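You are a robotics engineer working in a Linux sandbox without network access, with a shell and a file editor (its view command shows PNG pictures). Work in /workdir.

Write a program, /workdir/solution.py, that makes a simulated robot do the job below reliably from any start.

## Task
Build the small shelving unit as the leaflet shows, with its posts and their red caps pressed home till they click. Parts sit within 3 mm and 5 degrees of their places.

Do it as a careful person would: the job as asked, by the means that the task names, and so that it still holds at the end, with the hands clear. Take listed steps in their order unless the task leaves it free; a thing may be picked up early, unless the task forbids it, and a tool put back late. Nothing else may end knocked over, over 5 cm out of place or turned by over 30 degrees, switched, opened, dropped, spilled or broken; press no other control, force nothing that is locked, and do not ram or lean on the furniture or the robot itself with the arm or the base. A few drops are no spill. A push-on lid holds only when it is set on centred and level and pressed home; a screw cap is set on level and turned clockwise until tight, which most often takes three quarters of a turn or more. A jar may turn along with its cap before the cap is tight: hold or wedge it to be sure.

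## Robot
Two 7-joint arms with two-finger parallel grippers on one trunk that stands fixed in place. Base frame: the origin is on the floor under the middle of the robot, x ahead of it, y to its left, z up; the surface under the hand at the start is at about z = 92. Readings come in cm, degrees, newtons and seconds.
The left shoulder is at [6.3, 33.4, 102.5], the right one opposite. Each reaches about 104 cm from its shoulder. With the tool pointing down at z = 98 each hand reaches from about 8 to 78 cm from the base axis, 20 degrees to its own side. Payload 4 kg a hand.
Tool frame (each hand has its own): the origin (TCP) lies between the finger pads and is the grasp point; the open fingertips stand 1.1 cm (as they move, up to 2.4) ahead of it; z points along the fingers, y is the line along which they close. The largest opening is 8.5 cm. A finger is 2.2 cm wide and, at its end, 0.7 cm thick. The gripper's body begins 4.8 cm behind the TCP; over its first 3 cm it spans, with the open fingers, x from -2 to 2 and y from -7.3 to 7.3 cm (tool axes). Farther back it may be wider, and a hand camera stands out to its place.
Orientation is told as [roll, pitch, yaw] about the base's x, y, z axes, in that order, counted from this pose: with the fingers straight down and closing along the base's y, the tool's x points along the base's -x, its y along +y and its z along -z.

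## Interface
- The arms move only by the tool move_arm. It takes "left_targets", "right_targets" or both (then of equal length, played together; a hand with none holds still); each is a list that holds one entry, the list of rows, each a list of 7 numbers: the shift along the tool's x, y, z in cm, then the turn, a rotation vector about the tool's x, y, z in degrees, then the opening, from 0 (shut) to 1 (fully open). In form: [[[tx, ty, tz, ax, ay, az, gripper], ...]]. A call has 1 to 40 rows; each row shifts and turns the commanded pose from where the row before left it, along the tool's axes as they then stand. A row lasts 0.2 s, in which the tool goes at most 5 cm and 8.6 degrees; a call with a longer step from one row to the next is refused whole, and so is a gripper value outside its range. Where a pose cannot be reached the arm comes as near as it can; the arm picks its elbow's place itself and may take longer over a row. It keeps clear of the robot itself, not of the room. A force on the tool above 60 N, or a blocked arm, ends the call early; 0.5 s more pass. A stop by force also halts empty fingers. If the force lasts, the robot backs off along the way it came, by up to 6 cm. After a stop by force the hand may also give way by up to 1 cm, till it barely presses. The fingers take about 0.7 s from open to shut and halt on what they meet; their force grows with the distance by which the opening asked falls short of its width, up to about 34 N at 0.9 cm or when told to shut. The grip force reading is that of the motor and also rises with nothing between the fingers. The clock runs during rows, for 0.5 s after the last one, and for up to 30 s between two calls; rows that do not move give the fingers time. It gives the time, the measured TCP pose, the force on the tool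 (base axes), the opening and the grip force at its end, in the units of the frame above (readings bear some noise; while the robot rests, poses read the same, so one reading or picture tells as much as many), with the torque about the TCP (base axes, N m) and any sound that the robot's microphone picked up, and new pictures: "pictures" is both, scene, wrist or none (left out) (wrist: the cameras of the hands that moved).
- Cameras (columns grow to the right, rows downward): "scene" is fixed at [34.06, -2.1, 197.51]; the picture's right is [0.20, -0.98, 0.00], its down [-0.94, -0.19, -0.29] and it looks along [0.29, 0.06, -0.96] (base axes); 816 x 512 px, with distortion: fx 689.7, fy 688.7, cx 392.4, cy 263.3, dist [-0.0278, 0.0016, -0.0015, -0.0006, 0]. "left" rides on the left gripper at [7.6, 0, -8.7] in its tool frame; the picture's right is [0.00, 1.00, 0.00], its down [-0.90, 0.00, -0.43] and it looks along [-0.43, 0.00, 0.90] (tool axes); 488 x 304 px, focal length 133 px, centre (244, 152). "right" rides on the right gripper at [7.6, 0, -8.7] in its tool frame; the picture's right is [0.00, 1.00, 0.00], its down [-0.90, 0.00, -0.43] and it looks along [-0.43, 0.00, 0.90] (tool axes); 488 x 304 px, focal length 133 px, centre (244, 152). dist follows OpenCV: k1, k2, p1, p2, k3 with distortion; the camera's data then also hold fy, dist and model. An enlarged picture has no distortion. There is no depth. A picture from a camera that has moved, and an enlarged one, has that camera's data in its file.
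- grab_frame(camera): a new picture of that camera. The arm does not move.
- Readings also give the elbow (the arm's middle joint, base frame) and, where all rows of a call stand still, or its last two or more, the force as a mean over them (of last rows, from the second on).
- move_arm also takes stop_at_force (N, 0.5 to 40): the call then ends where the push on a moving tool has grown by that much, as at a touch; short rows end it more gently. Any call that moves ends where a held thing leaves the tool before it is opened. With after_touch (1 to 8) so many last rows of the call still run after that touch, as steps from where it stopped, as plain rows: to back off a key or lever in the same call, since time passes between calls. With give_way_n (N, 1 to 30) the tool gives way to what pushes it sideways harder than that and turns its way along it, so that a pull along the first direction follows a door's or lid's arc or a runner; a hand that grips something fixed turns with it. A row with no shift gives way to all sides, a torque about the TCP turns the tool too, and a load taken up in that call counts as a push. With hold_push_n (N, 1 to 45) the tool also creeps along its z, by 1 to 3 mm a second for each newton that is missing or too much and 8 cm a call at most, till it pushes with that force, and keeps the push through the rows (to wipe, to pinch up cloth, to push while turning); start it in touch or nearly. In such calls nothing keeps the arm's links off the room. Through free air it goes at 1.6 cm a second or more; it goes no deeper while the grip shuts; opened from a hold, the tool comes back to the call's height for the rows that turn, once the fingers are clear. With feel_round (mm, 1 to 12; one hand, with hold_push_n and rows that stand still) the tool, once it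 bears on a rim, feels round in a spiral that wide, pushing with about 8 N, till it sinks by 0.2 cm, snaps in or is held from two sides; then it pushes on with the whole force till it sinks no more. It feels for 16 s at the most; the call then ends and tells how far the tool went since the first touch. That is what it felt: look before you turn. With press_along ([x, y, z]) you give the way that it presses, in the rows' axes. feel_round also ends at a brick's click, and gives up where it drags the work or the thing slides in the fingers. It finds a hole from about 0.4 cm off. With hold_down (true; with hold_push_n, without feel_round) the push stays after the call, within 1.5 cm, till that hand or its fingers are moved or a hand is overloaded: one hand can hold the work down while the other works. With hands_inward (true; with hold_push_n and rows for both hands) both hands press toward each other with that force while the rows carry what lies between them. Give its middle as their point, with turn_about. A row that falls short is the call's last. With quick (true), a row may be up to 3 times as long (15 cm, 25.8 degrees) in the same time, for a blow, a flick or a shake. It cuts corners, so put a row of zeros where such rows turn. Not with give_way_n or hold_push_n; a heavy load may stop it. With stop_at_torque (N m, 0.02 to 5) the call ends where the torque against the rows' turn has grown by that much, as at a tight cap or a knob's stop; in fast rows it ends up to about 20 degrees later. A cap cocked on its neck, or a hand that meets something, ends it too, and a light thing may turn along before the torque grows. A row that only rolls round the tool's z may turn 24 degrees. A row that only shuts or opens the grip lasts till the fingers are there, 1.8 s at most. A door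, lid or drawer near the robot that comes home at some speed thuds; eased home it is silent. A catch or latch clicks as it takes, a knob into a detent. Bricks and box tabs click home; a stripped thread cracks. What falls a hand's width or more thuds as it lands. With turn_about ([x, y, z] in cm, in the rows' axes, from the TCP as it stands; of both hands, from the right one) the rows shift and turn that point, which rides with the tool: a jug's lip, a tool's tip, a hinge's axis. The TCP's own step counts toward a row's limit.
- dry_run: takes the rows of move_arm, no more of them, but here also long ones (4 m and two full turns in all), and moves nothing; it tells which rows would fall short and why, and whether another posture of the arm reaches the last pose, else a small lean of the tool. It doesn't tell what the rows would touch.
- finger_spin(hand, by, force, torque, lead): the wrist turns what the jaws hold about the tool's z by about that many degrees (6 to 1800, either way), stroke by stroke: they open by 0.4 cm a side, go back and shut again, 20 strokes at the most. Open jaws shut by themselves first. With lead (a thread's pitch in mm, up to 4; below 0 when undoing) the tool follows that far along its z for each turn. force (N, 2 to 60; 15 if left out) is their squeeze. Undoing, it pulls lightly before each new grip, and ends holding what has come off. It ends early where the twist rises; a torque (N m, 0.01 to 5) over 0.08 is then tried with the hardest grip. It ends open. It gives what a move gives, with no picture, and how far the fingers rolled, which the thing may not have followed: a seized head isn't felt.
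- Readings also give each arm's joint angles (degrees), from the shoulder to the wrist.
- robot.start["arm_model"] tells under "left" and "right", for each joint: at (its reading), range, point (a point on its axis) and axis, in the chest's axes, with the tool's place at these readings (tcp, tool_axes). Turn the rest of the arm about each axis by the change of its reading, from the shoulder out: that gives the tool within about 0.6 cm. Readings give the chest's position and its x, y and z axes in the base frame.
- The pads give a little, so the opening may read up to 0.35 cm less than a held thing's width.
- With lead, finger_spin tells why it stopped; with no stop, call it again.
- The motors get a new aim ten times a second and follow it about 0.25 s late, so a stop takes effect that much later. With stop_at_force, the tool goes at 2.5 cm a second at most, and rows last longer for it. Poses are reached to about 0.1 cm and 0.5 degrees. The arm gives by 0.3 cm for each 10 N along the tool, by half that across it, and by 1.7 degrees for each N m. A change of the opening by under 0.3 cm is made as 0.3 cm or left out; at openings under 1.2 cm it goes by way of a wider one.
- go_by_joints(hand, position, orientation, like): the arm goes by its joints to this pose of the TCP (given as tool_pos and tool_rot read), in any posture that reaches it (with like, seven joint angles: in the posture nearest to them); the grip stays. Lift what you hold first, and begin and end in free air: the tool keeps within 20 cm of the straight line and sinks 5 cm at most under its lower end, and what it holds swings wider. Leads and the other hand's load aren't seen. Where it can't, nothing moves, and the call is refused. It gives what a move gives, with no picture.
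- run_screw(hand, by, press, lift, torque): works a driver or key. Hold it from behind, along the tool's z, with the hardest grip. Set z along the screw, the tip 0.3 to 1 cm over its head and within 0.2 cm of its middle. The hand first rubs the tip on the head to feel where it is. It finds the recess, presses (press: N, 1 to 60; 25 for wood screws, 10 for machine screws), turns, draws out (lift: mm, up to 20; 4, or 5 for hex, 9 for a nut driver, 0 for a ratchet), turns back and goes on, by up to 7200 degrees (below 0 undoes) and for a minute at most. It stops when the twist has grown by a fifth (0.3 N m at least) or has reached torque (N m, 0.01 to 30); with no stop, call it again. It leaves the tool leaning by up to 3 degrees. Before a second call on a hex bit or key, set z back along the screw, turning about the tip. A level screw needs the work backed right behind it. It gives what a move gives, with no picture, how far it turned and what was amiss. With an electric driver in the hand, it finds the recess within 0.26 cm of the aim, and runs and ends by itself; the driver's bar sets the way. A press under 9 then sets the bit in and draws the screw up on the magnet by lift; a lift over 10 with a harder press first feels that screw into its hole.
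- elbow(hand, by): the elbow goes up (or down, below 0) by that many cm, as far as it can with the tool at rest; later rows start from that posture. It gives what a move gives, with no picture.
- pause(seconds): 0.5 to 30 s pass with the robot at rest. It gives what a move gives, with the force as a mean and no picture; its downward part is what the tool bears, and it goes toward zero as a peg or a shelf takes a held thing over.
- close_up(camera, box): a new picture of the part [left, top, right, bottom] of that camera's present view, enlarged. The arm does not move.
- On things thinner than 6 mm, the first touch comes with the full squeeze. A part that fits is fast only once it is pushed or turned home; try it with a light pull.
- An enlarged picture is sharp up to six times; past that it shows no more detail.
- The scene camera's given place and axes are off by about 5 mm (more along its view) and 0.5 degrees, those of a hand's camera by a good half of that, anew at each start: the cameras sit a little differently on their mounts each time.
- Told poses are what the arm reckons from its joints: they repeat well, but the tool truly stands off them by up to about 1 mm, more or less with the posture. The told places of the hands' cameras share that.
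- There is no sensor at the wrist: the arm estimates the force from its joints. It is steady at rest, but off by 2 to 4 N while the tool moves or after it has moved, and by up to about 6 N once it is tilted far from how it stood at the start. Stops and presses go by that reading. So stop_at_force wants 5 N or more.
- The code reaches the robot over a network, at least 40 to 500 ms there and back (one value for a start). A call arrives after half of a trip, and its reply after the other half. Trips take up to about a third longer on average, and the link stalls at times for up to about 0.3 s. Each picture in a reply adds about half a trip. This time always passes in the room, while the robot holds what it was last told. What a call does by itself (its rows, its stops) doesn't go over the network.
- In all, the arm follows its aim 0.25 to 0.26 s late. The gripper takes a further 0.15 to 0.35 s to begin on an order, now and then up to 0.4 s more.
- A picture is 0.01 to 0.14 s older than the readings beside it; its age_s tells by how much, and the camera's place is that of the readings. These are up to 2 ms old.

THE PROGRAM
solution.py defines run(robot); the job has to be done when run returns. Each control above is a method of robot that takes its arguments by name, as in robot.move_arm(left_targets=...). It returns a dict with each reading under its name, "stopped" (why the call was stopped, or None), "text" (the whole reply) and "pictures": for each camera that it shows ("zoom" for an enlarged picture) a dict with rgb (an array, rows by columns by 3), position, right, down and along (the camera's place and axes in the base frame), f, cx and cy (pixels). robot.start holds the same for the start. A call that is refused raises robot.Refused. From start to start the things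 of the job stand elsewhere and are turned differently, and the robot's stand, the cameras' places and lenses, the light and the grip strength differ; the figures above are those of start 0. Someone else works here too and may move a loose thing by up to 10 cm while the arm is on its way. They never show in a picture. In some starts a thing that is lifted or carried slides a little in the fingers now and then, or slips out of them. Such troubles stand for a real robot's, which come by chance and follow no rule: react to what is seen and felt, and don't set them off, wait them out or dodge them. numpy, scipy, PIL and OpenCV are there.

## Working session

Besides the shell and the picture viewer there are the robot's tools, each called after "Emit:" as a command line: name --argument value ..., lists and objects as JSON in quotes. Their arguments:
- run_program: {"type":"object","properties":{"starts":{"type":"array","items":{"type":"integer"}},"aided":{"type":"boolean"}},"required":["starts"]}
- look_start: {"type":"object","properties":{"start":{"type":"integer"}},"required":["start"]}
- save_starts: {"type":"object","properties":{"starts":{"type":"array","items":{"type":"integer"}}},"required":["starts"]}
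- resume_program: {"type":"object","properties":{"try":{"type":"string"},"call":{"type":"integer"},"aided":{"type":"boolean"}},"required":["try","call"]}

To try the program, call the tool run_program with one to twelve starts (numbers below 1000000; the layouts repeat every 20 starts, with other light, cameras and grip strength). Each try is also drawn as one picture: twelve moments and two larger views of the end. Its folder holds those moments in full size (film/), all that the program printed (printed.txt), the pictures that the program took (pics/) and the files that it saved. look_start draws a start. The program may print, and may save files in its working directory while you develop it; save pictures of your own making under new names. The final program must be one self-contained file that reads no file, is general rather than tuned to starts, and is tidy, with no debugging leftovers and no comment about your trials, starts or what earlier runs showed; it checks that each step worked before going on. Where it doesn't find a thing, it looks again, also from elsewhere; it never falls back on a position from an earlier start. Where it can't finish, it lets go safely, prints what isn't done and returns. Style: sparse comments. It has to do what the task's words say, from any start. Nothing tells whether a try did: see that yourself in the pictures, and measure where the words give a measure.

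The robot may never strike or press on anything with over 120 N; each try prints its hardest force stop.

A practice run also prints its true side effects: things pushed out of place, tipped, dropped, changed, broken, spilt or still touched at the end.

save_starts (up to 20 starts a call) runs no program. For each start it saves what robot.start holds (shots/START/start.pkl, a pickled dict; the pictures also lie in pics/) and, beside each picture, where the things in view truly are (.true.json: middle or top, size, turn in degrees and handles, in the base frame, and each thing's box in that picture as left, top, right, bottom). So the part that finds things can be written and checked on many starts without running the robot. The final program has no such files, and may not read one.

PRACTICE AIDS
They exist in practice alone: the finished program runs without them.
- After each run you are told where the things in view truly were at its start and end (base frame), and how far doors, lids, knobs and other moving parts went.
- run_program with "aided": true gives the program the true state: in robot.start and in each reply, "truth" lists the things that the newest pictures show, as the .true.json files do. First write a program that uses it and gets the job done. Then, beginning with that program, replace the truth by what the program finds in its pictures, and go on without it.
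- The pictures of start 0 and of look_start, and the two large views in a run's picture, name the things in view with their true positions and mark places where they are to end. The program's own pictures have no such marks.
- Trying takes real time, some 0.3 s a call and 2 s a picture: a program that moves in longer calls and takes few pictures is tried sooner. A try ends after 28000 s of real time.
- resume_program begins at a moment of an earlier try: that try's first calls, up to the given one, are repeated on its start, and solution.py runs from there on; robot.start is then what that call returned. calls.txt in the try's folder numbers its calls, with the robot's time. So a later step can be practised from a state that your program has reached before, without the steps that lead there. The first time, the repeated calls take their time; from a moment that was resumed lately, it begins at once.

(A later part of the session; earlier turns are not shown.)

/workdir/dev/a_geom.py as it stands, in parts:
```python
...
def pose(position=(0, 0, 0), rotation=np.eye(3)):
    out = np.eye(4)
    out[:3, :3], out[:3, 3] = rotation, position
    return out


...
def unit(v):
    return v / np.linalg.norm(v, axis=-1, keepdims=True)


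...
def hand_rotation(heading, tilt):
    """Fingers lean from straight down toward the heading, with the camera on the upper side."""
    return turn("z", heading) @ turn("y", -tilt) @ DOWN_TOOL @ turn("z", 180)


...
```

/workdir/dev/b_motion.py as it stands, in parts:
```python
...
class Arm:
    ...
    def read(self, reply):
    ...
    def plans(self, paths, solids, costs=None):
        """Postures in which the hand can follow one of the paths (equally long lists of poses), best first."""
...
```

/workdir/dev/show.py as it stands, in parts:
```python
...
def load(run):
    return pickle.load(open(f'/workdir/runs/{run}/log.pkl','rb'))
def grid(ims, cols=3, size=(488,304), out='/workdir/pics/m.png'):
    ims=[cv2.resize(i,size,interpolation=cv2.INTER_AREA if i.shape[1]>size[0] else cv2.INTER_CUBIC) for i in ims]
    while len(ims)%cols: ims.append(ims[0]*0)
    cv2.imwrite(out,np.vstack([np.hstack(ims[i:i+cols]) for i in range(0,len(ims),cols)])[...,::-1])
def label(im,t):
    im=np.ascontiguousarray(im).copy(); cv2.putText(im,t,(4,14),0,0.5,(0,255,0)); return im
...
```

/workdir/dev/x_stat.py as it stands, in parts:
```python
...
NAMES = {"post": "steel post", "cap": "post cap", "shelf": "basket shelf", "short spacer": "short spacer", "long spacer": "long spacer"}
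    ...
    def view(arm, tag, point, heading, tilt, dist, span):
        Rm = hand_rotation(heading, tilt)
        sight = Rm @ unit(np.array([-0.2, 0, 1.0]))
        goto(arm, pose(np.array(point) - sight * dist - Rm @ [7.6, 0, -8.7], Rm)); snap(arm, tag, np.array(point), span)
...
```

```bash
cd /workdir; cat dev/b_motion.py
```

```text
def finger_tip(width):
    return -3.35 + np.sqrt(5.7 ** 2 - (width / 2 - 0.67) ** 2)


def hand_pieces(width):
    """Convex pieces of the hand, each as points in the tool frame; the two pads come first."""
    tip, inner = finger_tip(width), width / 2
    hinge = np.array([inner + 0.65, tip - 4.85])
    knuckle = np.array([5.7 + 0.06 * width, -6.9 - 0.22 * width])

    def link(a, b, half, thick):
        return np.array([[x, y + dy, z] for y, z in np.linspace(a, b, 6)
                         for x in (-half, 0, half) for dy in (-thick, thick)])

    finger = [np.vstack([box_points((-1.1, inner, tip - 3.75), (1.1, inner + 0.75, tip)),
                         box_points((-0.8, inner + 1.4, tip - 3.75), (0.8, inner + 1.4, tip - 0.8))]),
              link(hinge + (0.4, 1.1), (1.3, -8.4), 1.95, 0.7),
              link(hinge + (1.8, 0.2), knuckle, 1.4, 0.7),
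              link(knuckle, (3.0, -9.0), 1.4, 0.7)]
    pieces = [piece * (1, side, 1) for piece in finger for side in (1, -1)]
    return pieces + [box_points((-1.6, -2.5, -10.5), (1.6, 2.5, -4.8), 1.7),
                     np.vstack([ring(3.8, z) for z in np.arange(-26.4, -10, 2.0)]),
                     box_points((-5.7, -2.7, -12.4), (-3.0, 2.7, -8.5)),
                     box_points((3.5, -4.7, -17.0), (7.9, 4.7, -14.4), 2.4),
                     box_points((6.5, -1.3, -11.5), (9.6, 1.3, -8.2), 1.7)]


class Chain:
    """Kinematics of one arm; every method works on a batch of postures."""

    def __init__(self, start, side):
        model = start["arm_model"][side]
        chest, origin = np.array(start["chest axes"]), np.array(start["chest position"])
        self.zero, self.range = np.array(model["at"]), np.array(model["range"])
        self.axes = unit(np.array(model["axis"]) @ chest)
        self.points = np.array(model["point"]) @ chest + origin
        self.tcp = np.array(model["tcp"]) @ chest + origin
        self.rotation = Rotation.from_matrix((np.array(model["tool_axes"]) @ chest).T).as_matrix()
        self.cross = np.array([np.cross(np.eye(3), a) for a in self.axes])

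    def forward(self, q):
        change = np.radians(q - self.zero)
        rot, shift = np.tile(np.eye(3), (len(q), 1, 1)), np.zeros((len(q), 3))
        points, axes = [], []
        for i, k in enumerate(self.cross):
            points.append(rot @ self.points[i] + shift)
            axes.append(rot @ self.axes[i])
            a = change[:, i, None, None]
            rot = rot @ (np.eye(3) + np.sin(a) * k + (1 - np.cos(a)) * (k @ k))
            shift = points[-1] - rot @ self.points[i]
        return rot @ self.tcp + shift, rot @ self.rotation, np.stack(points, 1), np.stack(axes, 1)

    def solve(self, q, goal, steps):
        """Least joint motion toward the goal poses, which is also how the robot follows rows."""
        for _ in range(steps):
            tcp, rot, points, axes = self.forward(q)
            miss = np.hstack([(goal[..., :3, 3] - tcp) / 30,
                              Rotation.from_matrix(goal[..., :3, :3] @ rot.transpose(0, 2, 1)).as_rotvec()])
            jac = np.concatenate([np.cross(axes, tcp[:, None] - points) / 30, axes], 2)
            step = (jac @ np.linalg.solve(jac.transpose(0, 2, 1) @ jac + 1e-4 * np.eye(6), miss[..., None]))[..., 0]
            q = q + np.degrees(step / np.maximum(1, np.abs(step).max(1, keepdims=True) / 0.5))
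        return q, 30 * np.linalg.norm(miss, axis=1)

    def strain(self, q):
        """Grows toward the joints' ends, a straight wrist or elbow and a low elbow."""
        room = np.minimum(q - self.range[:, 0], self.range[:, 1] - q)
        wanted = np.array([30, 20, 30, 14, 30, 14, 30])
        elbow = self.forward(q)[2][:, 3, 2] - self.points[1, 2]
        return (np.sum(np.maximum(0, 1 - room / wanted) ** 2, 1) * 12
                + np.maximum(0, 1 - np.abs(q[:, 5]) / 35) ** 2 * 10
                + np.maximum(0, 1 - q[:, 3] / 40) ** 2 * 10
                + np.maximum(0, 1 - elbow / 32) ** 2 * 20)

    def links(self, q):
        """Points along the upper arm and the forearm."""
        joints = self.forward(q)[2]
        t = np.linspace(0, 1, 8)[1:, None]
        return np.concatenate([joints[:, a, None] * (1 - t) + joints[:, b, None] * t for a, b in ((1, 3), (3, 5))], 1)


@dataclass
class Plan:
    cost: float
    choice: int
    path: list
    first: np.ndarray
    last: np.ndarray


class Arm:
    LINK_RADIUS = 6.0

    def __init__(self, robot, side):
        self.robot, self.side = robot, side
        self.chain = Chain(robot.start, side)
        self.opening = 1.0
        self.load = None
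        self.clicks = 0
        self.read(robot.start)
        self.aim = self.frame

    def read(self, reply):
        self.frame = pose(reply[self.side + "_tool_pos"], turn("xyz", reply[self.side + "_tool_rot"]) @ DOWN_TOOL)
        self.q = np.array(reply[self.side + "_joint angles"])
        self.width = reply[self.side + "_grip_width"]
        self.force = np.array(reply[self.side + "_contact_force"])
        self.stopped = reply["stopped"]
        self.clicks += any(line.startswith("heard") and ("snap" in line or "click" in line)
                           for line in reply["text"].splitlines())

    def play(self, rows, **options):
        for i in range(0, len(rows), 40):
            self.read(self.robot.move_arm(**{self.side + "_targets": [rows[i:i + 40]]}, pictures="none", **options))
            if self.stopped:
                along_line = "row's line" in self.stopped
                self.aim = pose(self.frame[:3, 3], self.aim[:3, :3]) if along_line else self.frame
                break

    def line(self, goal, step=3.0, **options):
        rows = []
        for frame in between(self.aim, goal, step, 7.0):
            move = np.linalg.inv(self.aim) @ frame
            spin = Rotation.from_matrix(move[:3, :3]).as_rotvec(degrees=True)
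            rows.append([*move[:3, 3].tolist(), *spin.tolist(), self.opening])
            self.aim = frame
        self.play(rows, **options)

    def lift(self, height, step=3.0, **options):
        self.line(shifted(self.aim, UP * height), step, **options)

    def trim(self, goal, step=1.0, **options):
        """In free air: brings the measured pose, rather than the commanded one, to the goal."""
        self.line(goal @ np.linalg.inv(self.frame) @ self.aim, step, **options)

    def grip(self, width):
        self.opening = float(np.clip(width / FULL_OPENING, 0, 1))
        self.play([[0.0] * 6 + [self.opening]])

    def swing(self, goal, q):
        angles = Rotation.from_matrix(goal[:3, :3] @ DOWN_TOOL).as_euler("xyz", degrees=True)
        self.read(self.robot.go_by_joints(hand=self.side, position=goal[:3, 3].tolist(),
                                          orientation=angles.tolist(), like=q.tolist()))
        self.aim = self.frame if self.stopped else goal

    def outline(self, width=None):
        """Points of the hand and of what it holds, in the tool frame."""
        points = hand_pieces(self.width if width is None else width)
        if self.load is not None:
            points += [solid.points() for solid in self.load.solids()]
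        return np.vstack(points)

    def solids(self):
        """This arm as an obstacle for the other one."""
        joints = self.chain.forward(self.q[None])[2][0]
        out = []
        for a, b, radius in ((joints[1], joints[3], 6.5), (joints[3], joints[5], 6.5), (joints[5], self.frame[:3, 3], 9.0)):
            rot = Rotation.align_vectors([b - a], [UP])[0].as_matrix()
            out.append(Solid(pose(a - 5 * unit(b - a), rot), (radius, np.linalg.norm(b - a) + 10)))
        return out

    def plans(self, paths, solids, costs=None):
        """Postures in which the hand can follow one of the paths (equally long lists of poses), best first."""
        paths = np.array(paths)
        seeds = np.array([[0, 30, swivel, 85, 0, 0, 0] for swivel in (-55, -20, 20, 55)], float)
        q, choice = [], []
        for i, path in enumerate(paths):
            wrist = path[0, :3, 3] - 31 * path[0, :3, 2] - self.chain.points[1]
            azimuth = np.degrees(np.arctan2(wrist[1], wrist[0])) * self.chain.axes[0, 2]
            for seed, roll, bend in itertools.product(seeds, (-70, 70), (-60, 60)):
                q.append(seed + [azimuth + 0.6 * seed[2], 0, 0, 0, roll, bend, 0])
                choice.append(i)
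        q, choice = np.array(q), np.array(choice)
        first = (self.chain.solve(q, paths[choice, 0], 25)[0] + 180) % 360 - 180
        q, worst, good = first, np.zeros(len(q)), np.ones(len(q), bool)
        for k in range(paths.shape[1]):
            q, miss = self.chain.solve(q, paths[choice, k], 4)
            inside = np.all((q > self.chain.range[:, 0] + 4) & (q < self.chain.range[:, 1] - 4), 1)
            room = clearance(self.chain.links(q), solids) - self.LINK_RADIUS
            good &= inside & (miss < 0.2) & (room > 1.0) & (np.sign(q[:, 5]) == np.sign(first[:, 5]))
            worst = np.maximum(worst, self.chain.strain(q) + np.maximum(0, 4 - room) * 0.5)
        total = worst + (0 if costs is None else np.asarray(costs)[choice])
        return [Plan(total[i], choice[i], list(paths[choice[i]]), first[i], q[i]) for i in np.argsort(total) if good[i]]

    def swing_is_clear(self, a, b, solids, margin):
        q = np.linspace(a, b, int(np.abs(b - a).max() / 2.5) + 2)
        tcp, rot = self.chain.forward(q)[:2]
        if np.linalg.norm(tcp - np.linspace(tcp[0], tcp[-1], len(q)), axis=1).max() > 7:
            return False
        if tcp[:, 2].min() < min(tcp[0, 2], tcp[-1, 2]) - 3:
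            return False
        room = clearance(self.outline()[::2] @ rot.transpose(0, 2, 1) + tcp[:, None], solids)
        return room.min() > margin and clearance(self.chain.links(q), solids).min() > self.LINK_RADIUS + 0.5

    def route(self, plan, legs, rise, solids):
        """Stops near the straight way to the plan's start, with the joints changing evenly; None if not clear."""
        goal = plan.path[0]
        ends = np.array([apply(frame, self.outline()) for frame in (self.frame, goal)])
        margin = min(2.0, clearance(ends, solids).min() - 1.0)
        stops, last = [], self.q
        for share in np.arange(1, legs + 1) / legs:
            frame, q = goal, plan.first
            if share < 1:
                guess = (self.q + (plan.first - self.q) * share)[None]
                position = self.frame[:3, 3] * (1 - share) + goal[:3, 3] * share
                if rise:
                    position[2] = max(self.frame[2, 3], goal[2, 3]) + rise
                frame = pose(position, self.chain.forward(guess)[1][0])
                (q,), miss = self.chain.solve(guess, frame, 12)
                if miss[0] > 0.2 or self.chain.strain(q[None])[0] > 22:
                    return None
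            if not self.swing_is_clear(last, q, solids, margin):
                return None
            stops.append((frame, q))
            last = q
        return stops

    def travel(self, plans, solids):
        """Goes by the joints to the start of the best plan that can be reached clear of everything."""
        for _ in range(2):
            plans = sorted(plans, key=lambda p: p.cost + np.abs(p.first - self.q).sum() / 100)
            for group in (plans[:4], plans[4:14]):
                for (legs, rise), plan in itertools.product(((1, 0), (3, 0), (4, 2), (5, 6), (5, 12)), group):
                    stops = self.route(plan, legs, rise, solids)
                    if stops and self.follow(stops):
                        return plan
        raise Trouble(f"the {self.side} arm finds no clear way")

    def follow(self, stops):
        try:
            for frame, q in stops:
                self.swing(frame, q)
                if self.stopped:
                    return False
        except self.robot.Refused:
            return False
        return True
```

```bash
cd /workdir; cat dev/x_stat.py; cat dev/z_log.py; cat dev/fake.py; cat dev/show.py
```

```text
BOARD = 93.2
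TILT = {"post": 60, "short spacer": 60, "long spacer": 55, "cap": 40}
NAMES = {"post": "steel post", "cap": "post cap", "shelf": "basket shelf", "short spacer": "short spacer", "long spacer": "long spacer"}
def grasp(kind):
    if kind == "shelf":
        return pose([1.3, -5, 3.05], hand_rotation(0, 15))
    R = hand_rotation(0, TILT[kind])
    if kind == "cap":
        point, pad = [0, 0, 0.75], np.array([-0.75, 0, 2.0])
    else:
        point, pad = [0, 0, {"post": 9.5, "short spacer": 3.3, "long spacer": 5.0}[kind]], np.array([0, 0, 0.6])
    return pose(point - R @ pad, R)

def run(robot):
    arms = {s: Arm(robot, s) for s in ("left", "right")}
    base = Part("base", pose([62, 8.0, BOARD], turn("z", 90)))
    ys = (-11, -17.2, -23.4, -29.6)
    parts = [Part(k, pose([x, y, BOARD])) for k, x in (("post", 73.5), ("holder", 73.5), ("long spacer", 66.5), ("short spacer", 59.5), ("cap", 53)) for y in ys]
    parts += [Part("shelf", pose([63, y, BOARD])) for y in (28.1, 43.1)] + [base]
    loose = list(parts)
    fixed = [Solid(pose([60, 0, BOARD - 10]), (300, 300, 10)), Solid(pose([77, 7.8, 93.5], turn("y", 31)), (1.5, 43, 32))]
    def solids(arm, skip=(), floor=True):
        other = arms["left" if arm.side == "right" else "right"]
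        return fixed[0 if floor else 1:] + other.solids() + [s for p in parts if p not in skip for s in p.solids()]
    def snap(arm, tag, point=None, span=120):
        robot.tag = tag
        if point is None:
            return robot.grab_frame(camera=arm.side)
        d = apply(np.linalg.inv(arm.frame), point) - [7.6, 0, -8.7]
        z = d @ [-0.43, 0, 0.9]
        u, v = 244 + 133 * d[1] / z, 152 + 133 * (d @ [-0.9, 0, -0.43]) / z
        u = np.clip(u, span * 0.8, 488 - span * 0.8); v = np.clip(v, span / 2, 304 - span / 2)
        return robot.close_up(camera=arm.side, box=[int(u - span * 0.8), int(v - span / 2), int(u + span * 0.8), int(v + span / 2)])
    def truth(o, kind, near):
        T = [t for t in o["truth"] if t["name"] == NAMES[kind]]
        return min(T, key=lambda t: np.linalg.norm(t["centre"] - near)) if T else None
    def station(arm, part_frames, hold, top, low, width, skip):
        paths, costs = [], []
        for f in part_frames:
            g = f @ hold
            path = [shifted(g, UP * h) for h in np.linspace(top, low, 6)]
            pts = np.vstack(hand_pieces(width))
            room = clearance(np.array([apply(p, pts) for p in path]), solids(arm, skip, False)).min()
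            if room > 0.3:
                paths.append(path); costs.append(max(0, 3 - room) ** 2 * 1.0)
        return arm.plans(paths, solids(arm, skip), costs) if paths else []
    def goto(arm, F):
        arm.travel(arm.plans([[F]], solids(arm)), solids(arm))
    def park(arm):
        goto(arm, pose([42, 40 * (1 if arm.side == "left" else -1), 126], hand_rotation(0, 15)))
    def view(arm, tag, point, heading, tilt, dist, span):
        Rm = hand_rotation(heading, tilt)
        sight = Rm @ unit(np.array([-0.2, 0, 1.0]))
        goto(arm, pose(np.array(point) - sight * dist - Rm @ [7.6, 0, -8.7], Rm)); snap(arm, tag, np.array(point), span)
    R, L = arms["right"], arms["left"]
    park(L); park(R)
    robot.tag = 'scene'; robot.grab_frame(camera='scene')
    for h, t in ((0, 0), (60, 30), (-10, 45), (80, 5)):
        view(R, 'calib', [62, 8, 96], h, t, 22, 150)
    view(R, 'survey', [63, -20, 96], 0, 5, 32, 170)
    view(R, 'survey', [63, -20, 99], 20, 35, 33, 170)
    park(R)
    for h, t in ((0, 0), (-60, 30), (10, 45), (-80, 5)):
        view(L, 'calib', [62, 8, 96], h, t, 22, 150)
    view(L, 'survey', [63, 35, 96], 0, 5, 30, 170)
    park(L)
    sockets = apply(base.frame, CORNERS)
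    order = sorted(sockets, key=lambda s: (-round(s[0]), -s[1]))
    for stage, (kind, level) in enumerate((("post", 0.8), ("short spacer", 3.0), ("shelf", 7.5), ("long spacer", 9.7), ("shelf", 16.2), ("cap", 18.6))):
        for k, socket in enumerate(order if kind != "shelf" else [base.foot]):
            arm = L if (k == 0 and kind not in ("post", "cap")) else R
            if arm is L: park(R)
            part = [p for p in loose if p.kind == kind][0]
            hold = grasp(kind); dia = 2 * ROUND[kind][0] if kind in ROUND else 0.5
            for attempt in range(4):
                skip = [p for p in parts if np.linalg.norm(p.foot[:2] - part.foot[:2]) < 0.5]
                plans = station(arm, [part.frame @ pose(rotation=turn("z", a)) for a in (range(-60, 61, 10) if kind != "shelf" else [0])], hold, 23, 0, dia + 2.0, skip)
                plan = arm.travel(plans, solids(arm)); arm.grip(dia + 2.0)
                moved = False
                for h, tag in ((23, 'top'), (5, 'hover'), (0, 'at')):
                    if h < 23: arm.line(shifted(plan.path[-1], UP * h), 3 if h else 1.5)
                    t = truth(snap(arm, kind + ' ' + tag, None if kind == "shelf" else part.middle, 150), kind, part.middle)
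                    if t is None or np.linalg.norm(t["centre"] - part.middle) > 0.25:
                        print('EVENT moved', kind, k, tag, part.middle, t)
                        if t is None or t['tilt'] > 5: return
                        part.frame = pose([*t["centre"][:2], BOARD], turn("z", t["yaw"] if kind == "shelf" else 0)); moved = True; arm.line(plan.path[0]); break
                if moved: continue
                arm.grip(0); skip = [part]
                arm.load = Part(kind, np.linalg.inv(hold))
                arm.line(plan.path[0])
                if not arm.stopped:
                    skip = [p for p in parts if np.linalg.norm(p.foot[:2] - socket[:2]) < 0.1 or p is part or (kind == "cap" and p.kind == "shelf")]
                    if kind == "shelf": frames = [pose(socket + UP * level, turn("z", -90))]; skip = [part]
                    else: frames = [pose(socket + UP * level, turn("z", a)) for a in range(-110, 111, 10)]
                    plans = station(arm, frames, hold, 23 - level, 0, dia + 1.0, skip)
                    try: plan = arm.travel(plans, solids(arm, [part]))
                    except Trouble as e: print('EVENT trouble', e, arm.width)
                    entry = (3.0 if kind == "post" else 19.8) - level
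                    if arm.width > dia - 0.3: arm.line(shifted(plan.path[-1], UP * (entry + 1.5)))
                if arm.width < dia - 0.3:
                    arm.load = None; where = arm.frame[:3, 3].round(1); arm.grip(dia + 2); arm.line(shifted(arm.aim, UP * (122 - where[2])))
                    t = truth(snap(arm, 'lost'), kind, part.middle); robot.grab_frame(camera='scene')
                    print('EVENT lost', kind, k, 'tool at', where, t)
                    if t is None or t['tilt'] > 5: return
                    part.frame = pose([*t["centre"][:2], BOARD], turn("z", t["yaw"] if kind == "shelf" else 0)); continue
                break
            mid = apply(arm.frame, arm.load.middle)
            t = truth(snap(arm, kind + ' near', None if kind == "shelf" else mid + (UP * 3.5 if kind == "post" else 0), 190 if kind == "post" else 90), kind, mid)
            d = np.array(t["centre"]) - mid if t else np.zeros(3)
            print('EVENT slid' if not t or np.linalg.norm(d) > 0.25 or t['tilt'] > 1 else 'held', kind, k, d.round(2), t and t['tilt'], t and t['yaw'])
            arm.line(shifted(plan.path[-1], UP * -0.6 - d * [1, 1, 0]), 0.5, stop_at_force=10)
            print('down', kind, k, round(arm.frame[2, 3] - plan.path[-1][2, 3] + d[2], 2))
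            if kind in ("post", "cap"):
                c = arm.clicks
                for f in (12, 18, 24, 32):
                    arm.play([[0.0] * 6 + [arm.opening]] * 5, hold_push_n=f, press_along=(arm.aim[:3, :3].T @ -UP).tolist())
                    if arm.clicks > c: break
                print('press', kind, k, f, arm.clicks - c, round(arm.frame[2, 3] - plan.path[-1][2, 3] + d[2], 2))
            arm.grip(dia + 1.0 if kind != "shelf" else 2.5); arm.load = None; arm.aim = arm.frame; part.frame = plan.path[-1] @ np.linalg.inv(hold); loose.remove(part)
            arm.line(plan.path[0]); snap(arm, kind + ' left', None if kind == "shelf" else socket + UP * 12, 200)
            if arm is L: park(L)
    park(R)
    robot.grab_frame(camera='scene')


import pickle as _pickle, time as _time
class _Logger:
    def __init__(self, robot):
        self._r = robot; self.start = robot.start; self.Refused = robot.Refused; self.log = []; self.n = 0; self.tag=''; self.last=robot.start
    def __getattr__(self, name):
        f = getattr(self._r, name)
        def call(**kw):
            self.n += 1
            try:
                o = f(**kw)
            except self._r.Refused as e:
                print('  #%d REFUSED' % self.n, name, str(e)[:200]); raise
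            if 'time' in o: self.last = {k: v for k, v in o.items() if k not in ('pictures', 'text')}
            if name in ('move_arm', 'go_by_joints', 'pause'):
                s = kw.get('hand') or ('left' if 'left_targets' in kw else 'right')
                extra = [l[:60].replace('stopped in row','STOP').replace(' hand): the','') for l in o['text'].split('\n') if not l.startswith(('left_', 'right_', 'chest', 'time', 'left joints', 'right joints'))]
                opts = {k: v for k, v in kw.items() if k in ('stop_at_force', 'hold_push_n', 'give_way_n', 'feel_round')}
                print('  #%d %.0fs %s %s' % (self.n, o['time'], name[:2], s[0]), o[s + '_tool_pos'], o[s + '_tool_rot'], 'F', o[s + '_contact_force'], 'w', o[s + '_grip_width'], o[s + '_gripper_force'],
                      'q', np.round(o[s + '_joint angles']).astype(int).tolist(), ('dq %.0f' % np.abs(np.array(kw['like']) - o[s + '_joint angles']).max()) if 'like' in kw else '', opts or '', extra or '')
            for cam, p in (o.get('pictures') or {}).items():
                self.log.append(dict(n=self.n, tag=self.tag, camera=kw.get('camera', cam), pic=p, state=self.last, truth=o.get('truth')))
            return o
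        return call
_run = run
def run(robot):
    r = _Logger(robot); t = _time.process_time()
    try:
        _run(r)
    finally:
        print('cpu', round(_time.process_time() - t), 'pictures', len(r.log), 'calls', r.n)
        _pickle.dump(dict(start=robot.start, log=r.log), open('log.pkl', 'wb'))
import pickle, sys, numpy as np
sys.path.insert(0,'/workdir')
import solution as S
from scipy.spatial.transform import Rotation
class Fake:
    class Refused(Exception): pass
    def __init__(s):
        s.start=pickle.load(open('/workdir/shots/6/start.pkl','rb')); s.st={k:v for k,v in s.start.items() if k!='pictures'}; s.st['text']=''
        s.ch={n:S.Chain(s.start,n) for n in('left','right')}
    def set(s,n,F,q):
        s.st[n+'_tool_pos']=np.round(F[:3,3],2).tolist(); s.st[n+'_tool_rot']=np.round(Rotation.from_matrix(F[:3,:3]@S.DOWN_TOOL).as_euler('xyz',degrees=True),2).tolist(); s.st[n+'_joint angles']=q.tolist()
    def move_arm(s,**kw):
        n='left' if 'left_targets' in kw else 'right'
        F=S.pose(s.st[n+'_tool_pos'],S.turn('xyz',s.st[n+'_tool_rot'])@S.DOWN_TOOL); q=np.array([s.st[n+'_joint angles']])
        for r in kw[n+'_targets'][0]:
            F=S.nudged(F,np.r_[r[:3],np.radians(r[3:6])]); q,_=s.ch[n].solve(q,F,3)
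        s.st[n+'_grip_width']=max(1.2,r[6]*8.5); s.set(n,F,q[0]); return dict(s.st)
    def go_by_joints(s,hand,position,orientation,like):
        s.set(hand,S.pose(position,S.turn('xyz',orientation)@S.DOWN_TOOL),np.array(like)); return dict(s.st)
    def grab_frame(s,**k): return {'truth':[]}
    close_up=grab_frame
S.run(Fake())
import pickle, sys, numpy as np, cv2
def load(run):
    return pickle.load(open(f'/workdir/runs/{run}/log.pkl','rb'))
def grid(ims, cols=3, size=(488,304), out='/workdir/pics/m.png'):
    ims=[cv2.resize(i,size,interpolation=cv2.INTER_AREA if i.shape[1]>size[0] else cv2.INTER_CUBIC) for i in ims]
    while len(ims)%cols: ims.append(ims[0]*0)
    cv2.imwrite(out,np.vstack([np.hstack(ims[i:i+cols]) for i in range(0,len(ims),cols)])[...,::-1])
def label(im,t):
    im=np.ascontiguousarray(im).copy(); cv2.putText(im,t,(4,14),0,0.5,(0,255,0)); return im
if __name__=='__main__':
    L=load(sys.argv[1])['log']
    ns=[int(a) for a in sys.argv[2:]]
    if not ns: print([(e['n'],e['tag']) for e in L])
    else: grid([label(e['pic']['rgb'],f"{e['n']} {e['tag']}") for e in L if e['n'] in ns])
```

View /workdir/start0/pics/000_scene.png

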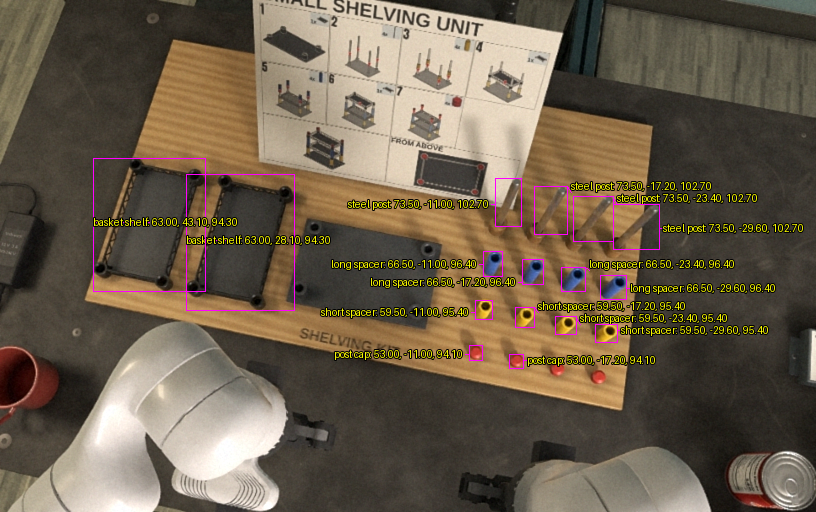

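```bash
cd /workdir; python3 - <<'E'
import pickle,sys
sys.path.insert(0,'dev')
from show import *
ims=[]
for s in (0,1,2,3,5,7):
    st=pickle.load(open(f'shots/{s}/start.pkl','rb'))
    ims.append(label(st['pictures']['scene']['rgb'],str(s)))
grid(ims,3,(612,384))
print(st['pictures']['scene'].keys())
for s in range(20):
    st=pickle.load(open(f'shots/{s}/start.pkl','rb'))
    p=st['pictures']['scene']; print(s,np.round(p['position']),np.round(p['along'],2),round(p['f']),round(st['pictures']['left']['f']),st['left_tool_pos'],st['right_tool_pos'])
E
```

```text
dict_keys(['position', 'right', 'down', 'along', 'f', 'cx', 'cy', 'fy', 'dist', 'model', 'age_s', 'rgb'])
0 [ 34.  -2. 198.] [ 0.29  0.06 -0.96] 690 133 [35.75, 11.67, 120.17] [33.83, -16.37, 121.46]
1 [ 36. -71. 144.] [ 0.3   0.82 -0.49] 585 133 [35.72, 11.54, 116.77] [39.15, -24.16, 116.84]
2 [ 31. -12. 196.] [ 0.28  0.13 -0.95] 659 133 [35.38, 12.77, 118.86] [30.62, -21.85, 123.77]
3 [ 34. -59. 164.] [ 0.39  0.61 -0.69] 549 133 [35.82, 11.2, 116.8] [41.17, -20.65, 116.79]
4 [ 33.   7. 199.] [ 0.29 -0.05 -0.96] 690 133 [36.52, 8.89, 116.76] [32.25, -19.29, 122.04]
5 [  5. -61. 188.] [ 0.48  0.51 -0.71] 690 133 [35.26, 13.15, 116.8] [28.1, -60.18, 118.96]
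6 [ 33.   6. 198.] [ 0.29 -0.01 -0.96] 690 133 [35.83, 11.47, 116.74] [39.94, -22.67, 116.77]
7 [ 22.   5. 194.] [ 0.41  0.   -0.91] 690 133 [36.62, 8.61, 116.81] [37.76, -26.16, 116.82]
8 [ 36.   4. 199.] [ 0.26 -0.01 -0.97] 690 133 [36.26, 10.08, 116.83] [31.42, -20.72, 122.34]
9 [ 34.   5. 198.] [ 0.27 -0.   -0.96] 690 133 [37.01, 6.64, 116.83] [37.42, -26.7, 116.8]
10 [ 29.  10. 197.] [ 0.35 -0.05 -0.94] 690 133 [36.56, 8.93, 119.21] [39.68, -23.34, 116.84]
11 [ 31.   6. 198.] [ 0.32 -0.03 -0.95] 690 133 [36.73, 8.16, 116.81] [32.91, -18.28, 123.61]
12 [ 36.  -4. 198.] [ 0.23  0.06 -0.97] 690 133 [35.34, 12.82, 116.76] [33.25, -17.57, 119.33]
13 [ 34.   5. 198.] [ 0.26 -0.01 -0.96] 690 133 [36.88, 7.35, 120.04] [37.63, -26.38, 116.81]
14 [ 35.   1. 198.] [ 0.23  0.02 -0.97] 690 133 [35.24, 13.18, 116.8] [39.24, -24.04, 116.82]
15 [ 30.   3. 197.] [ 0.3   0.01 -0.95] 690 133 [36.82, 7.7, 116.83] [40.93, -20.87, 116.81]
16 [ 35.   1. 198.] [ 0.23  0.03 -0.97] 690 133 [36.2, 10.24, 116.82] [39.93, -22.82, 116.78]
17 [ 28.  -6. 195.] [ 0.32  0.09 -0.94] 690 133 [35.88, 11.33, 116.82] [38.44, -25.18, 116.83]
18 [ 28.   8. 196.] [ 0.36 -0.03 -0.93] 690 133 [36.43, 9.46, 116.77] [41.19, -20.43, 116.81]
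19 [ 35.  -5. 197.] [ 0.24  0.07 -0.97] 690 133 [35.71, 11.65, 116.78] [32.84, -18.33, 122.5]
```

View /workdir/pics/m.png

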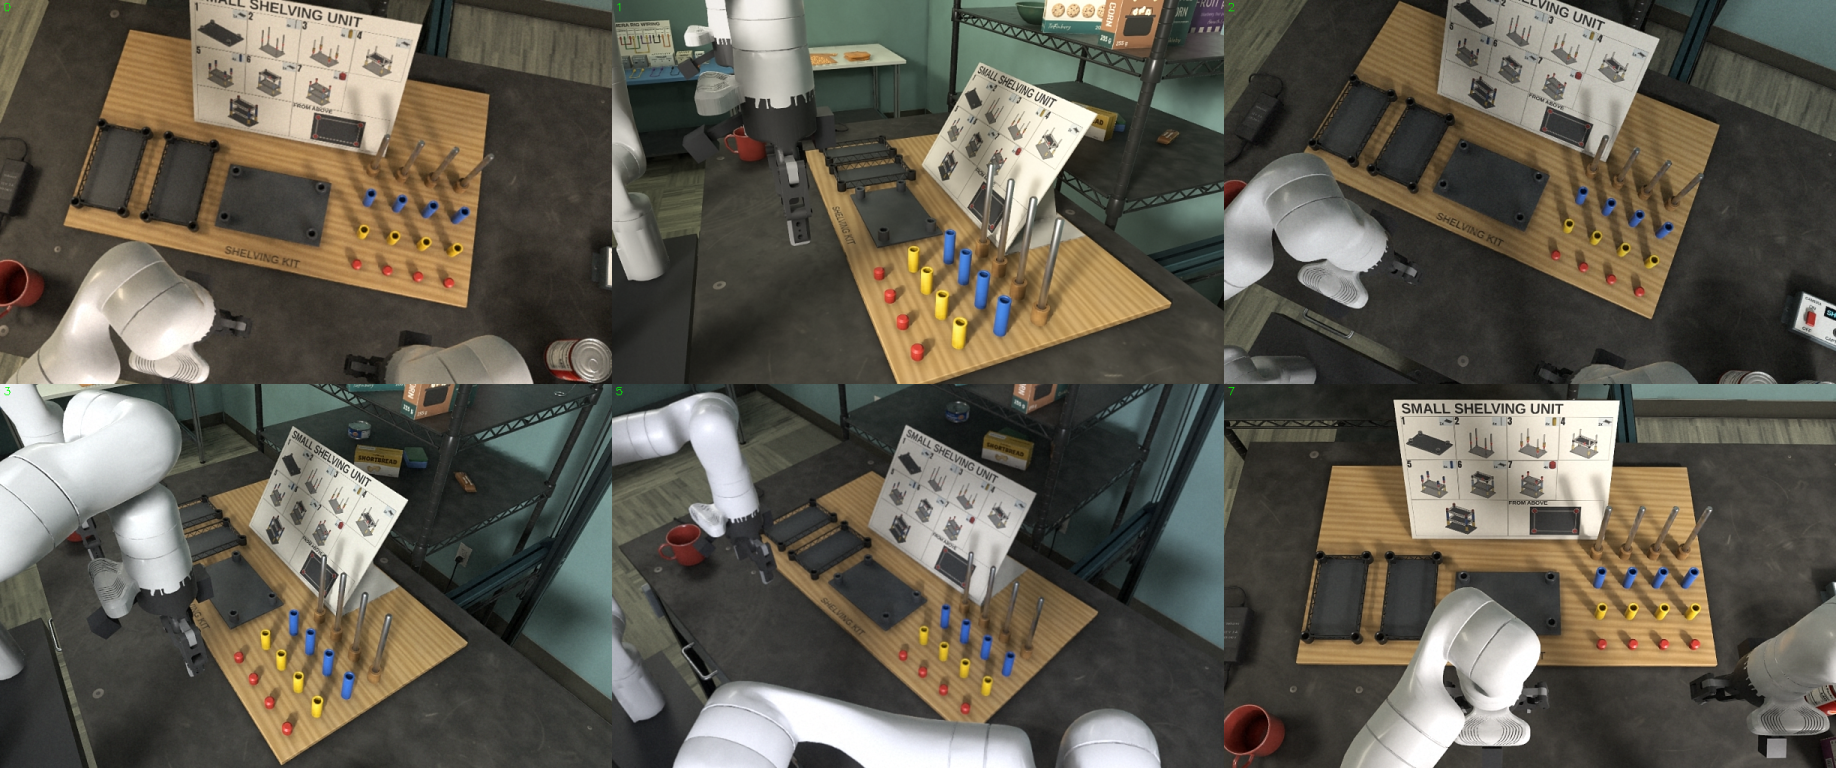

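```bash
cd /workdir; cat dev/a_geom.py dev/b_motion.py > /tmp/base.py; cat > /tmp/reach.py <<'E'
import pickle,sys,numpy as np
sys.path.insert(0,'/tmp')
from base import *
class R: pass
r=R(); r.start=pickle.load(open('/workdir/shots/6/start.pkl','rb')); r.start['text']=''
for side,pt in (('right',[62,8,96]),('left',[62,8,96]),('right',[63,-20,96]),('left',[63,35,96])):
  arm=Arm(r,side)
  for dist in (22,30):
    print(side,pt,dist)
    for t in (0,10,20,30,45,60):
        row=[]
        for h in range(-120,121,20):
            Rm = hand_rotation(h, t)
            sight = Rm @ unit(np.array([-0.2, 0, 1.0]))
            F=pose(np.array(pt) - sight * dist - Rm @ [7.6, 0, -8.7], Rm)
            p=arm.plans([[F]],[])
            row.append('%4.0f'%p[0].cost if p else '   -')
        print('%3d'%t,''.join(row))
E
python3 /tmp/reach.py
```

```text
right [62, 8, 96] 22
  0    -   -   -   -   -   -   -   -   -   -   -   -   -
 10    -   -   -   -   -   -   1   0   0   0   2   -   -
 20    -   -   -   -   -   0   0   0   0   0   0   2   -
 30    -   -   -   -   -   0   0   0   0   0   0   0   -
 45    -   -   -   -   8   0   0   0   1   0   0   0   -
 60    -   -   -   -   9   0   0   0   0   0   0   1   -
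right [62, 8, 96] 30
  0    -   -   -   -   -   -   -   -   -   -   -   -   -
 10    -   -   -   -   -   -   -   -   -   -   -   -   -
 20    -   -   -   -   -   -   0   0   0   0   0   -   -
 30    -   -   -   -   -   0   0   0   0   0   0   5   -
 45    -   -   -   -   -   0   0   0   1   0   0   0   -
 60    -   -   -   -   -   0   0   0   2   0   0   1   -
left [62, 8, 96] 22
  0    4   1   0   0   0   0   0   0   0   2   7   -   -
 10    -   0   0   0   0   0   0   0   0   1   -   -   -
 20    -   0   0   0   0   0   0   0   0   1   -   -   -
 30    -   0   0   0   0   0   0   0   0   1   -   -   -
 45    -   0   0   0   0   3   0   0   0   2   -   -   -
 60    -   1   0   0   2   -   0   0   0   5   -   -   -
left [62, 8, 96] 30
  0    -   -   -   -   -   -   -   -   -   -   -   -   -
 10    -   -   2   0   0   0   0   0   8   -   -   -   -
 20    -   -   0   0   0   0   0   0   0   -   -   -   -
 30    -   2   0   0   0   0   0   0   0   -   -   -   -
 45    -   1   0   0   0   0   0   0   0   -   -   -   -
 60    -   2   0   0   2   -   0   0   0   -   -   -   -
right [63, -20, 96] 22
  0    1   0   0   0   0   0   0   0   0   0   0   0   0
 10    -   -   0   0   0   0   0   0   0   0   0   0   7
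 20    -   -   1   0   0   0   0   0   0   0   0   0   -
 30    -   -   3   0   0   0   0   0   0   0   0   0   -
 45    -   -  11   0   0   0   0   3   0   0   0   1   -
 60    -   -   -   0   0   0   -   -   0   0   0   5   -
right [63, -20, 96] 30
  0    -   -   -   -   -   -   -   -   -   -   -   -   -
 10    -   -   -   4   0   0   0   0   0   0   1   -   -
 20    -   -   -   0   0   0   0   0   0   0   0   -   -
 30    -   -   -   0   0   0   0   0   0   0   0   -   -
 45    -   -   -   0   0   0   0   0   0   0   0   -   -
 60    -   -   -   1   0   0   -   -   0   0   0   -   -
left [63, 35, 96] 22
  0    0   0   0   0   0   0   0   0   0   0   0   0   0
 10    -   0   0   0   0   0   0   0   0   0   0   0   -
 20    -   6   0   0   0   0   0   0   0   0   0   1   -
 30    -   -   0   0   0   0   0   0   0   0   0   7   -
 45    -   -   0   0   0   0   6   0   0   0   0   -   -
 60    -   -   2   0   0   2   -   5   0   0   1   -   -
left [63, 35, 96] 30
  0    -   -   -   -   -   -   -   -   -   -   -   -   -
 10    -   -   -   0   0   0   0   0   0   0   4   -   -
 20    -   -   4   0   0   0   0   0   0   0   0   -   -
 30    -   -   2   0   0   0   0   0   0   0   0   -   -
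 45    -   -   2   0   0   0   0   0   0   0   0   -   -
 60    -   -   6   0   0   1   -   5   0   0   2   -   -
```

```bash
cd /workdir; python3 - <<'E'
s=open('dev/x_stat.py').read()
s=s.replace('''        T = [t for t in o["truth"] if t["name"] == NAMES[kind]]''','''        if o["truth"] == "fake": return dict(centre=near, tilt=0, yaw=0)
        T = [t for t in o["truth"] if t["name"] == NAMES[kind]]''')
s=s.replace('''    for h, t in ((0, 0), (60, 30), (-10, 45), (80, 5)):''','''    for h, t in ((10, 15), (80, 35), (-10, 50), (70, 12)):''')
s=s.replace('''view(R, 'survey', [63, -20, 96], 0, 5, 32, 170)''','''view(R, 'survey', [63, -20, 96], 0, 18, 32, 170)''')
s=s.replace('''view(L, 'survey', [63, 35, 96], 0, 5, 30, 170)''','''view(L, 'survey', [63, 35, 96], 0, 15, 30, 170)''')
s=s.replace('''((0, 0), (-60, 30), (10, 45), (-80, 5))''','''((-10, 15), (-80, 35), (10, 50), (-70, 12))''')
open('dev/x_stat.py','w').write(s)
s=open('dev/fake.py').read()
s=s.replace("max(1.2,r[6]*8.5)","(r[6]*8.5 or 1.9)").replace("{'truth':[]}","{'truth':'fake'}")
open('dev/fake.py','w').write(s)
E
cat dev/a_geom.py dev/b_motion.py dev/x_stat.py dev/z_log.py > solution.py; cd /tmp; time python3 /workdir/dev/fake.py > /tmp/fake.txt 2>&1; grep -v '#' /tmp/fake.txt | grep -v -e '^down' -e '^press' -e '^held' | tail -20; grep -c 'go ' /tmp/fake.txt; grep 'go ' /tmp/fake.txt | awk '{print}' | cut -c1-150 | sed 's/F \[.*q \[/q [/' | head -60
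```

```text
cpu 6 pictures 0 calls 7
Traceback (most recent call last):
  File "/workdir/dev/fake.py", line 22, in <module>
    S.run(Fake())
    ~~~~~^^^^^^^^
  File "/workdir/solution.py", line 539, in run
    _run(r)
    ~~~~^^^
  File "/workdir/solution.py", line 445, in run
    view(R, 'calib', [62, 8, 96], h, t, 22, 150)
    ~~~~^^^^^^^^^^^^^^^^^^^^^^^^^^^^^^^^^^^^^^^^
  File "/workdir/solution.py", line 440, in view
    goto(arm, pose(np.array(point) - sight * dist - Rm @ [7.6, 0, -8.7], Rm)); snap(arm, tag, np.array(point), span)
    ~~~~^^^^^^^^^^^^^^^^^^^^^^^^^^^^^^^^^^^^^^^^^^^^^^^^^^^^^^^^^^^^^^^^^^^^^
  File "/workdir/solution.py", line 434, in goto
    arm.travel(arm.plans([[F]], solids(arm)), solids(arm))
    ~~~~~~~~~~^^^^^^^^^^^^^^^^^^^^^^^^^^^^^^^^^^^^^^^^^^^^
  File "/workdir/solution.py", line 374, in travel
    raise Trouble(f"the {self.side} arm finds no clear way")
solution.Trouble: the right arm finds no clear way
5
  #1 0s go l [42.0, 40.0, 126.0] [0.0, 15.0, 180.0] q [11, -1, 25, 70, -3, 96, 13] dq 0  ['']
  #2 0s go r [42.0, -40.0, 126.0] [0.0, 15.0, 180.0] q [-64, 1, -50, 68, -3, 96, 13] dq 0  ['']
  #4 0s go r [46.53, -24.38, 119.86] [5.78, 27.58, -174.05] q [-62, -12, -65, 88, -5, 69, 0] dq 0  ['']
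  #5 0s go r [51.06, -8.75, 113.72] [7.89, 26.65, -168.1] q [-93, -28, -99, 81, -20, 67, 0] dq 0  ['']
  #6 0s go r [55.59, 6.87, 107.58] [0.0, 15.0, -170.0] q [-120, -44, -126, 49, -31, 85, -12] dq 0  ['']
real	0m7.401s
user	0m7.351s
sys	0m0.216s
```

```bash
cd /workdir; python3 - <<'E'
import pickle,numpy as np
s=pickle.load(open('shots/6/start.pkl','rb'))
print(s['arm_model']['right'])
E
cat runs/00[3479]_start6/printed.txt | grep ' go ' | sed 's/F \[.*q \[/q [/' | cut -c1-110 | awk 'NR%2==0' | head -70
```

```text
{'at': [-34.37, 14.56, -68.2, 76.59, 13.58, 97.73, 148.71], 'range': [[-175.0, 175.0], [-126.0, 126.0], [-175.0, 175.0], [2.0, 145.0], [-175.0, 175.0], [-117.0, 117.0], [-175.0, 175.0]], 'point': [[6.0, -33.0, -12.84], [5.7, -33.44, 0.0], [9.7, -36.96, 20.36], [13.73, -39.42, 40.87], [31.04, -28.17, 43.81], [40.0, -22.69, 45.23], [39.97, -22.68, 28.48]], 'axis': [[0.0, 0.0, 1.0], [0.5645, 0.8254, 0.0], [-0.2076, 0.1419, -0.9679], [-0.5322, 0.8138, 0.2335], [-0.8466, -0.5152, -0.1337], [-0.52, 0.8542, 0.0007], [0.001, -0.0002, 1.0]], 'slides': [False, False, False, False, False, False, False], 'tcp': [39.95, -22.67, 14.28], 'tool_axes': [[-1.0, -0.0007, 0.001], [-0.0007, 1.0, 0.0002], [-0.001, 0.0002, -1.0]]}
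  #2 16s go r [42.03, -39.97, 125.98] [0.0, 14.9, -179.7] q [-56, 1, -42, 68, -3, 97, 14] dq 8  
  #13 36s go r [66.55, 16.93, 125.01] [-0.1, 60.2, -160.2] q [31, 38, -44, 52, 72, 57, -56] dq 1  
  #33 69s go r [66.58, -1.15, 125.03] [-0.4, 60.0, -170.5] q [9, 23, -46, 76, 67, 50, -64] dq 2  
  #53 105s go r [56.49, 16.81, 124.95] [-0.2, 60.1, -160.2] q [35, 28, -41, 68, 72, 58, -68] dq 3  
  #73 140s go r [56.42, -1.04, 125.05] [0.3, 60.0, -169.7] q [9, 12, -48, 88, 64, 51, -72] dq 1  
  #84 168s go l [58.95, -11.09, 118.78] [-0.2, 59.8, -179.9] q [54, 29, -8, 70, 64, 62, -84] dq 2  
  #95 186s go l [77.59, -2.82, 128.59] [-13.5, 79.1, 137.4] q [26, 26, 2, 74, 89, -4, -86] dq 1  
  #97 191s go l [66.68, 17.52, 118.75] [0.0, 60.1, 120.1] q [-4, 24, 9, 78, 114, -69, -88] dq 0  
  #107 214s go l [73.24, 53.35, 144.8] [-81.8, 70.8, 122.3] q [-4, 12, 10, 74, 55, 14, -38] dq 1  
  #109 220s go l [41.95, 40.03, 126.04] [0.1, 15.2, -180.0] q [-12, -1, 3, 70, -4, 96, 14] dq 6  
  #126 243s go r [66.26, -11.57, 125.05] [-14.2, 69.9, -179.4] q [-6, 8, -33, 99, 78, 12, -82] dq 2  
  #128 247s go r [69.42, -2.46, 125.45] [-2.7, 72.2, -137.0] q [5, 19, -10, 85, 105, -30, -94] dq 1  
  #138 272s go r [59.03, -23.21, 118.77] [-0.3, 60.3, 159.9] q [24, 6, -11, 103, 68, 51, -91] dq 5  
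  #157 308s go r [59.05, -29.37, 118.79] [0.4, 59.9, 160.5] q [10, 2, -14, 107, 66, 42, -85] dq 5  
  #176 346s go r [42.01, -39.96, 125.94] [0.1, 14.8, -179.9] q [28, -2, 40, 70, -2, 97, 12] dq 1  
  #1 8s go l [60.02, 36.0, 119.99] [-0.2, 14.9, 179.9] q [-5, 22, -2, 52, 0, 91, 3] dq 2  
  #2 340s go r [46.74, -27.07, 123.6] [14.8, 26.3, 174.2] q [32, 2, 5, 78, 27, 87, -35] dq 9  
  #4 347s go l [64.36, 23.13, 119.28] [0.1, 14.9, -179.8] q [12, 31, 3, 39, 1, 95, -10] dq 3  
  #27 384s go l [41.95, 40.02, 126.07] [0.0, 15.3, 180.0] q [-20, -1, -5, 70, -4, 96, 14] dq 6  
  #29 388s go l [50.0, 23.01, 124.58] [-9.8, 23.5, -179.5] q [12, 8, -16, 67, 22, 89, -28] dq 2  
  #31 393s go l [66.04, -10.9, 121.48] [0.0, 54.8, 170.0] q [41, 32, -14, 58, 51, 55, -57] dq 2  
  #42 412s go l [66.56, 8.01, 121.47] [7.4, 28.9, 136.9] q [9, 36, -12, 32, -12, 89, 26] dq 1  
  #52 433s go l [41.99, 40.01, 126.04] [0.1, 15.1, 179.9] q [-20, 0, -5, 69, -4, 97, 14] dq 5  
  #63 455s go r [66.37, -11.75, 121.49] [9.0, 22.9, 178.3] q [32, 42, 20, 18, 3, 103, -21] dq 4  
  #65 462s go r [66.81, -1.47, 121.55] [0.3, 55.2, -109.7] q [16, 30, 16, 60, -60, 72, 76] dq 4  
  #75 483s go r [66.33, -15.92, 121.61] [9.3, 23.0, 177.4] q [28, 37, 12, 28, 10, 98, -21] dq 1  
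  #86 501s go r [56.45, 16.99, 121.58] [0.0, 54.9, -169.7] q [56, 30, -8, 60, 52, 61, -66] dq 2  
  #105 532s go r [56.54, -0.76, 121.53] [-0.4, 55.0, 159.7] q [61, 24, 7, 68, 52, 76, -83] dq 0  
  #115 552s go l [64.33, 38.04, 119.3] [0.2, 15.1, 180.0] q [-7, 30, -3, 42, 0, 94, 5] dq 0  
  #138 584s go l [41.95, 40.04, 126.03] [0.3, 15.2, 180.0] q [-16, -1, -1, 70, -4, 96, 14] dq 9  
  #149 606s go r [66.41, 16.67, 118.89] [0.2, 40.0, -150.0] q [52, 44, 36, 31, -23, 70, -4] dq 2  
  #169 641s go r [66.37, -0.79, 118.93] [0.1, 40.2, 160.1] q [50, 39, 19, 38, 21, 82, -56] dq 0  
  #189 672s go r [56.35, 16.94, 118.97] [-0.1, 40.2, -169.9] q [62, 36, 14, 43, 19, 72, -44] dq 1  
  #209 703s go r [56.33, -0.73, 119.0] [0.0, 39.9, 159.9] q [63, 27, 22, 59, 26, 78, -66] dq 1  
```

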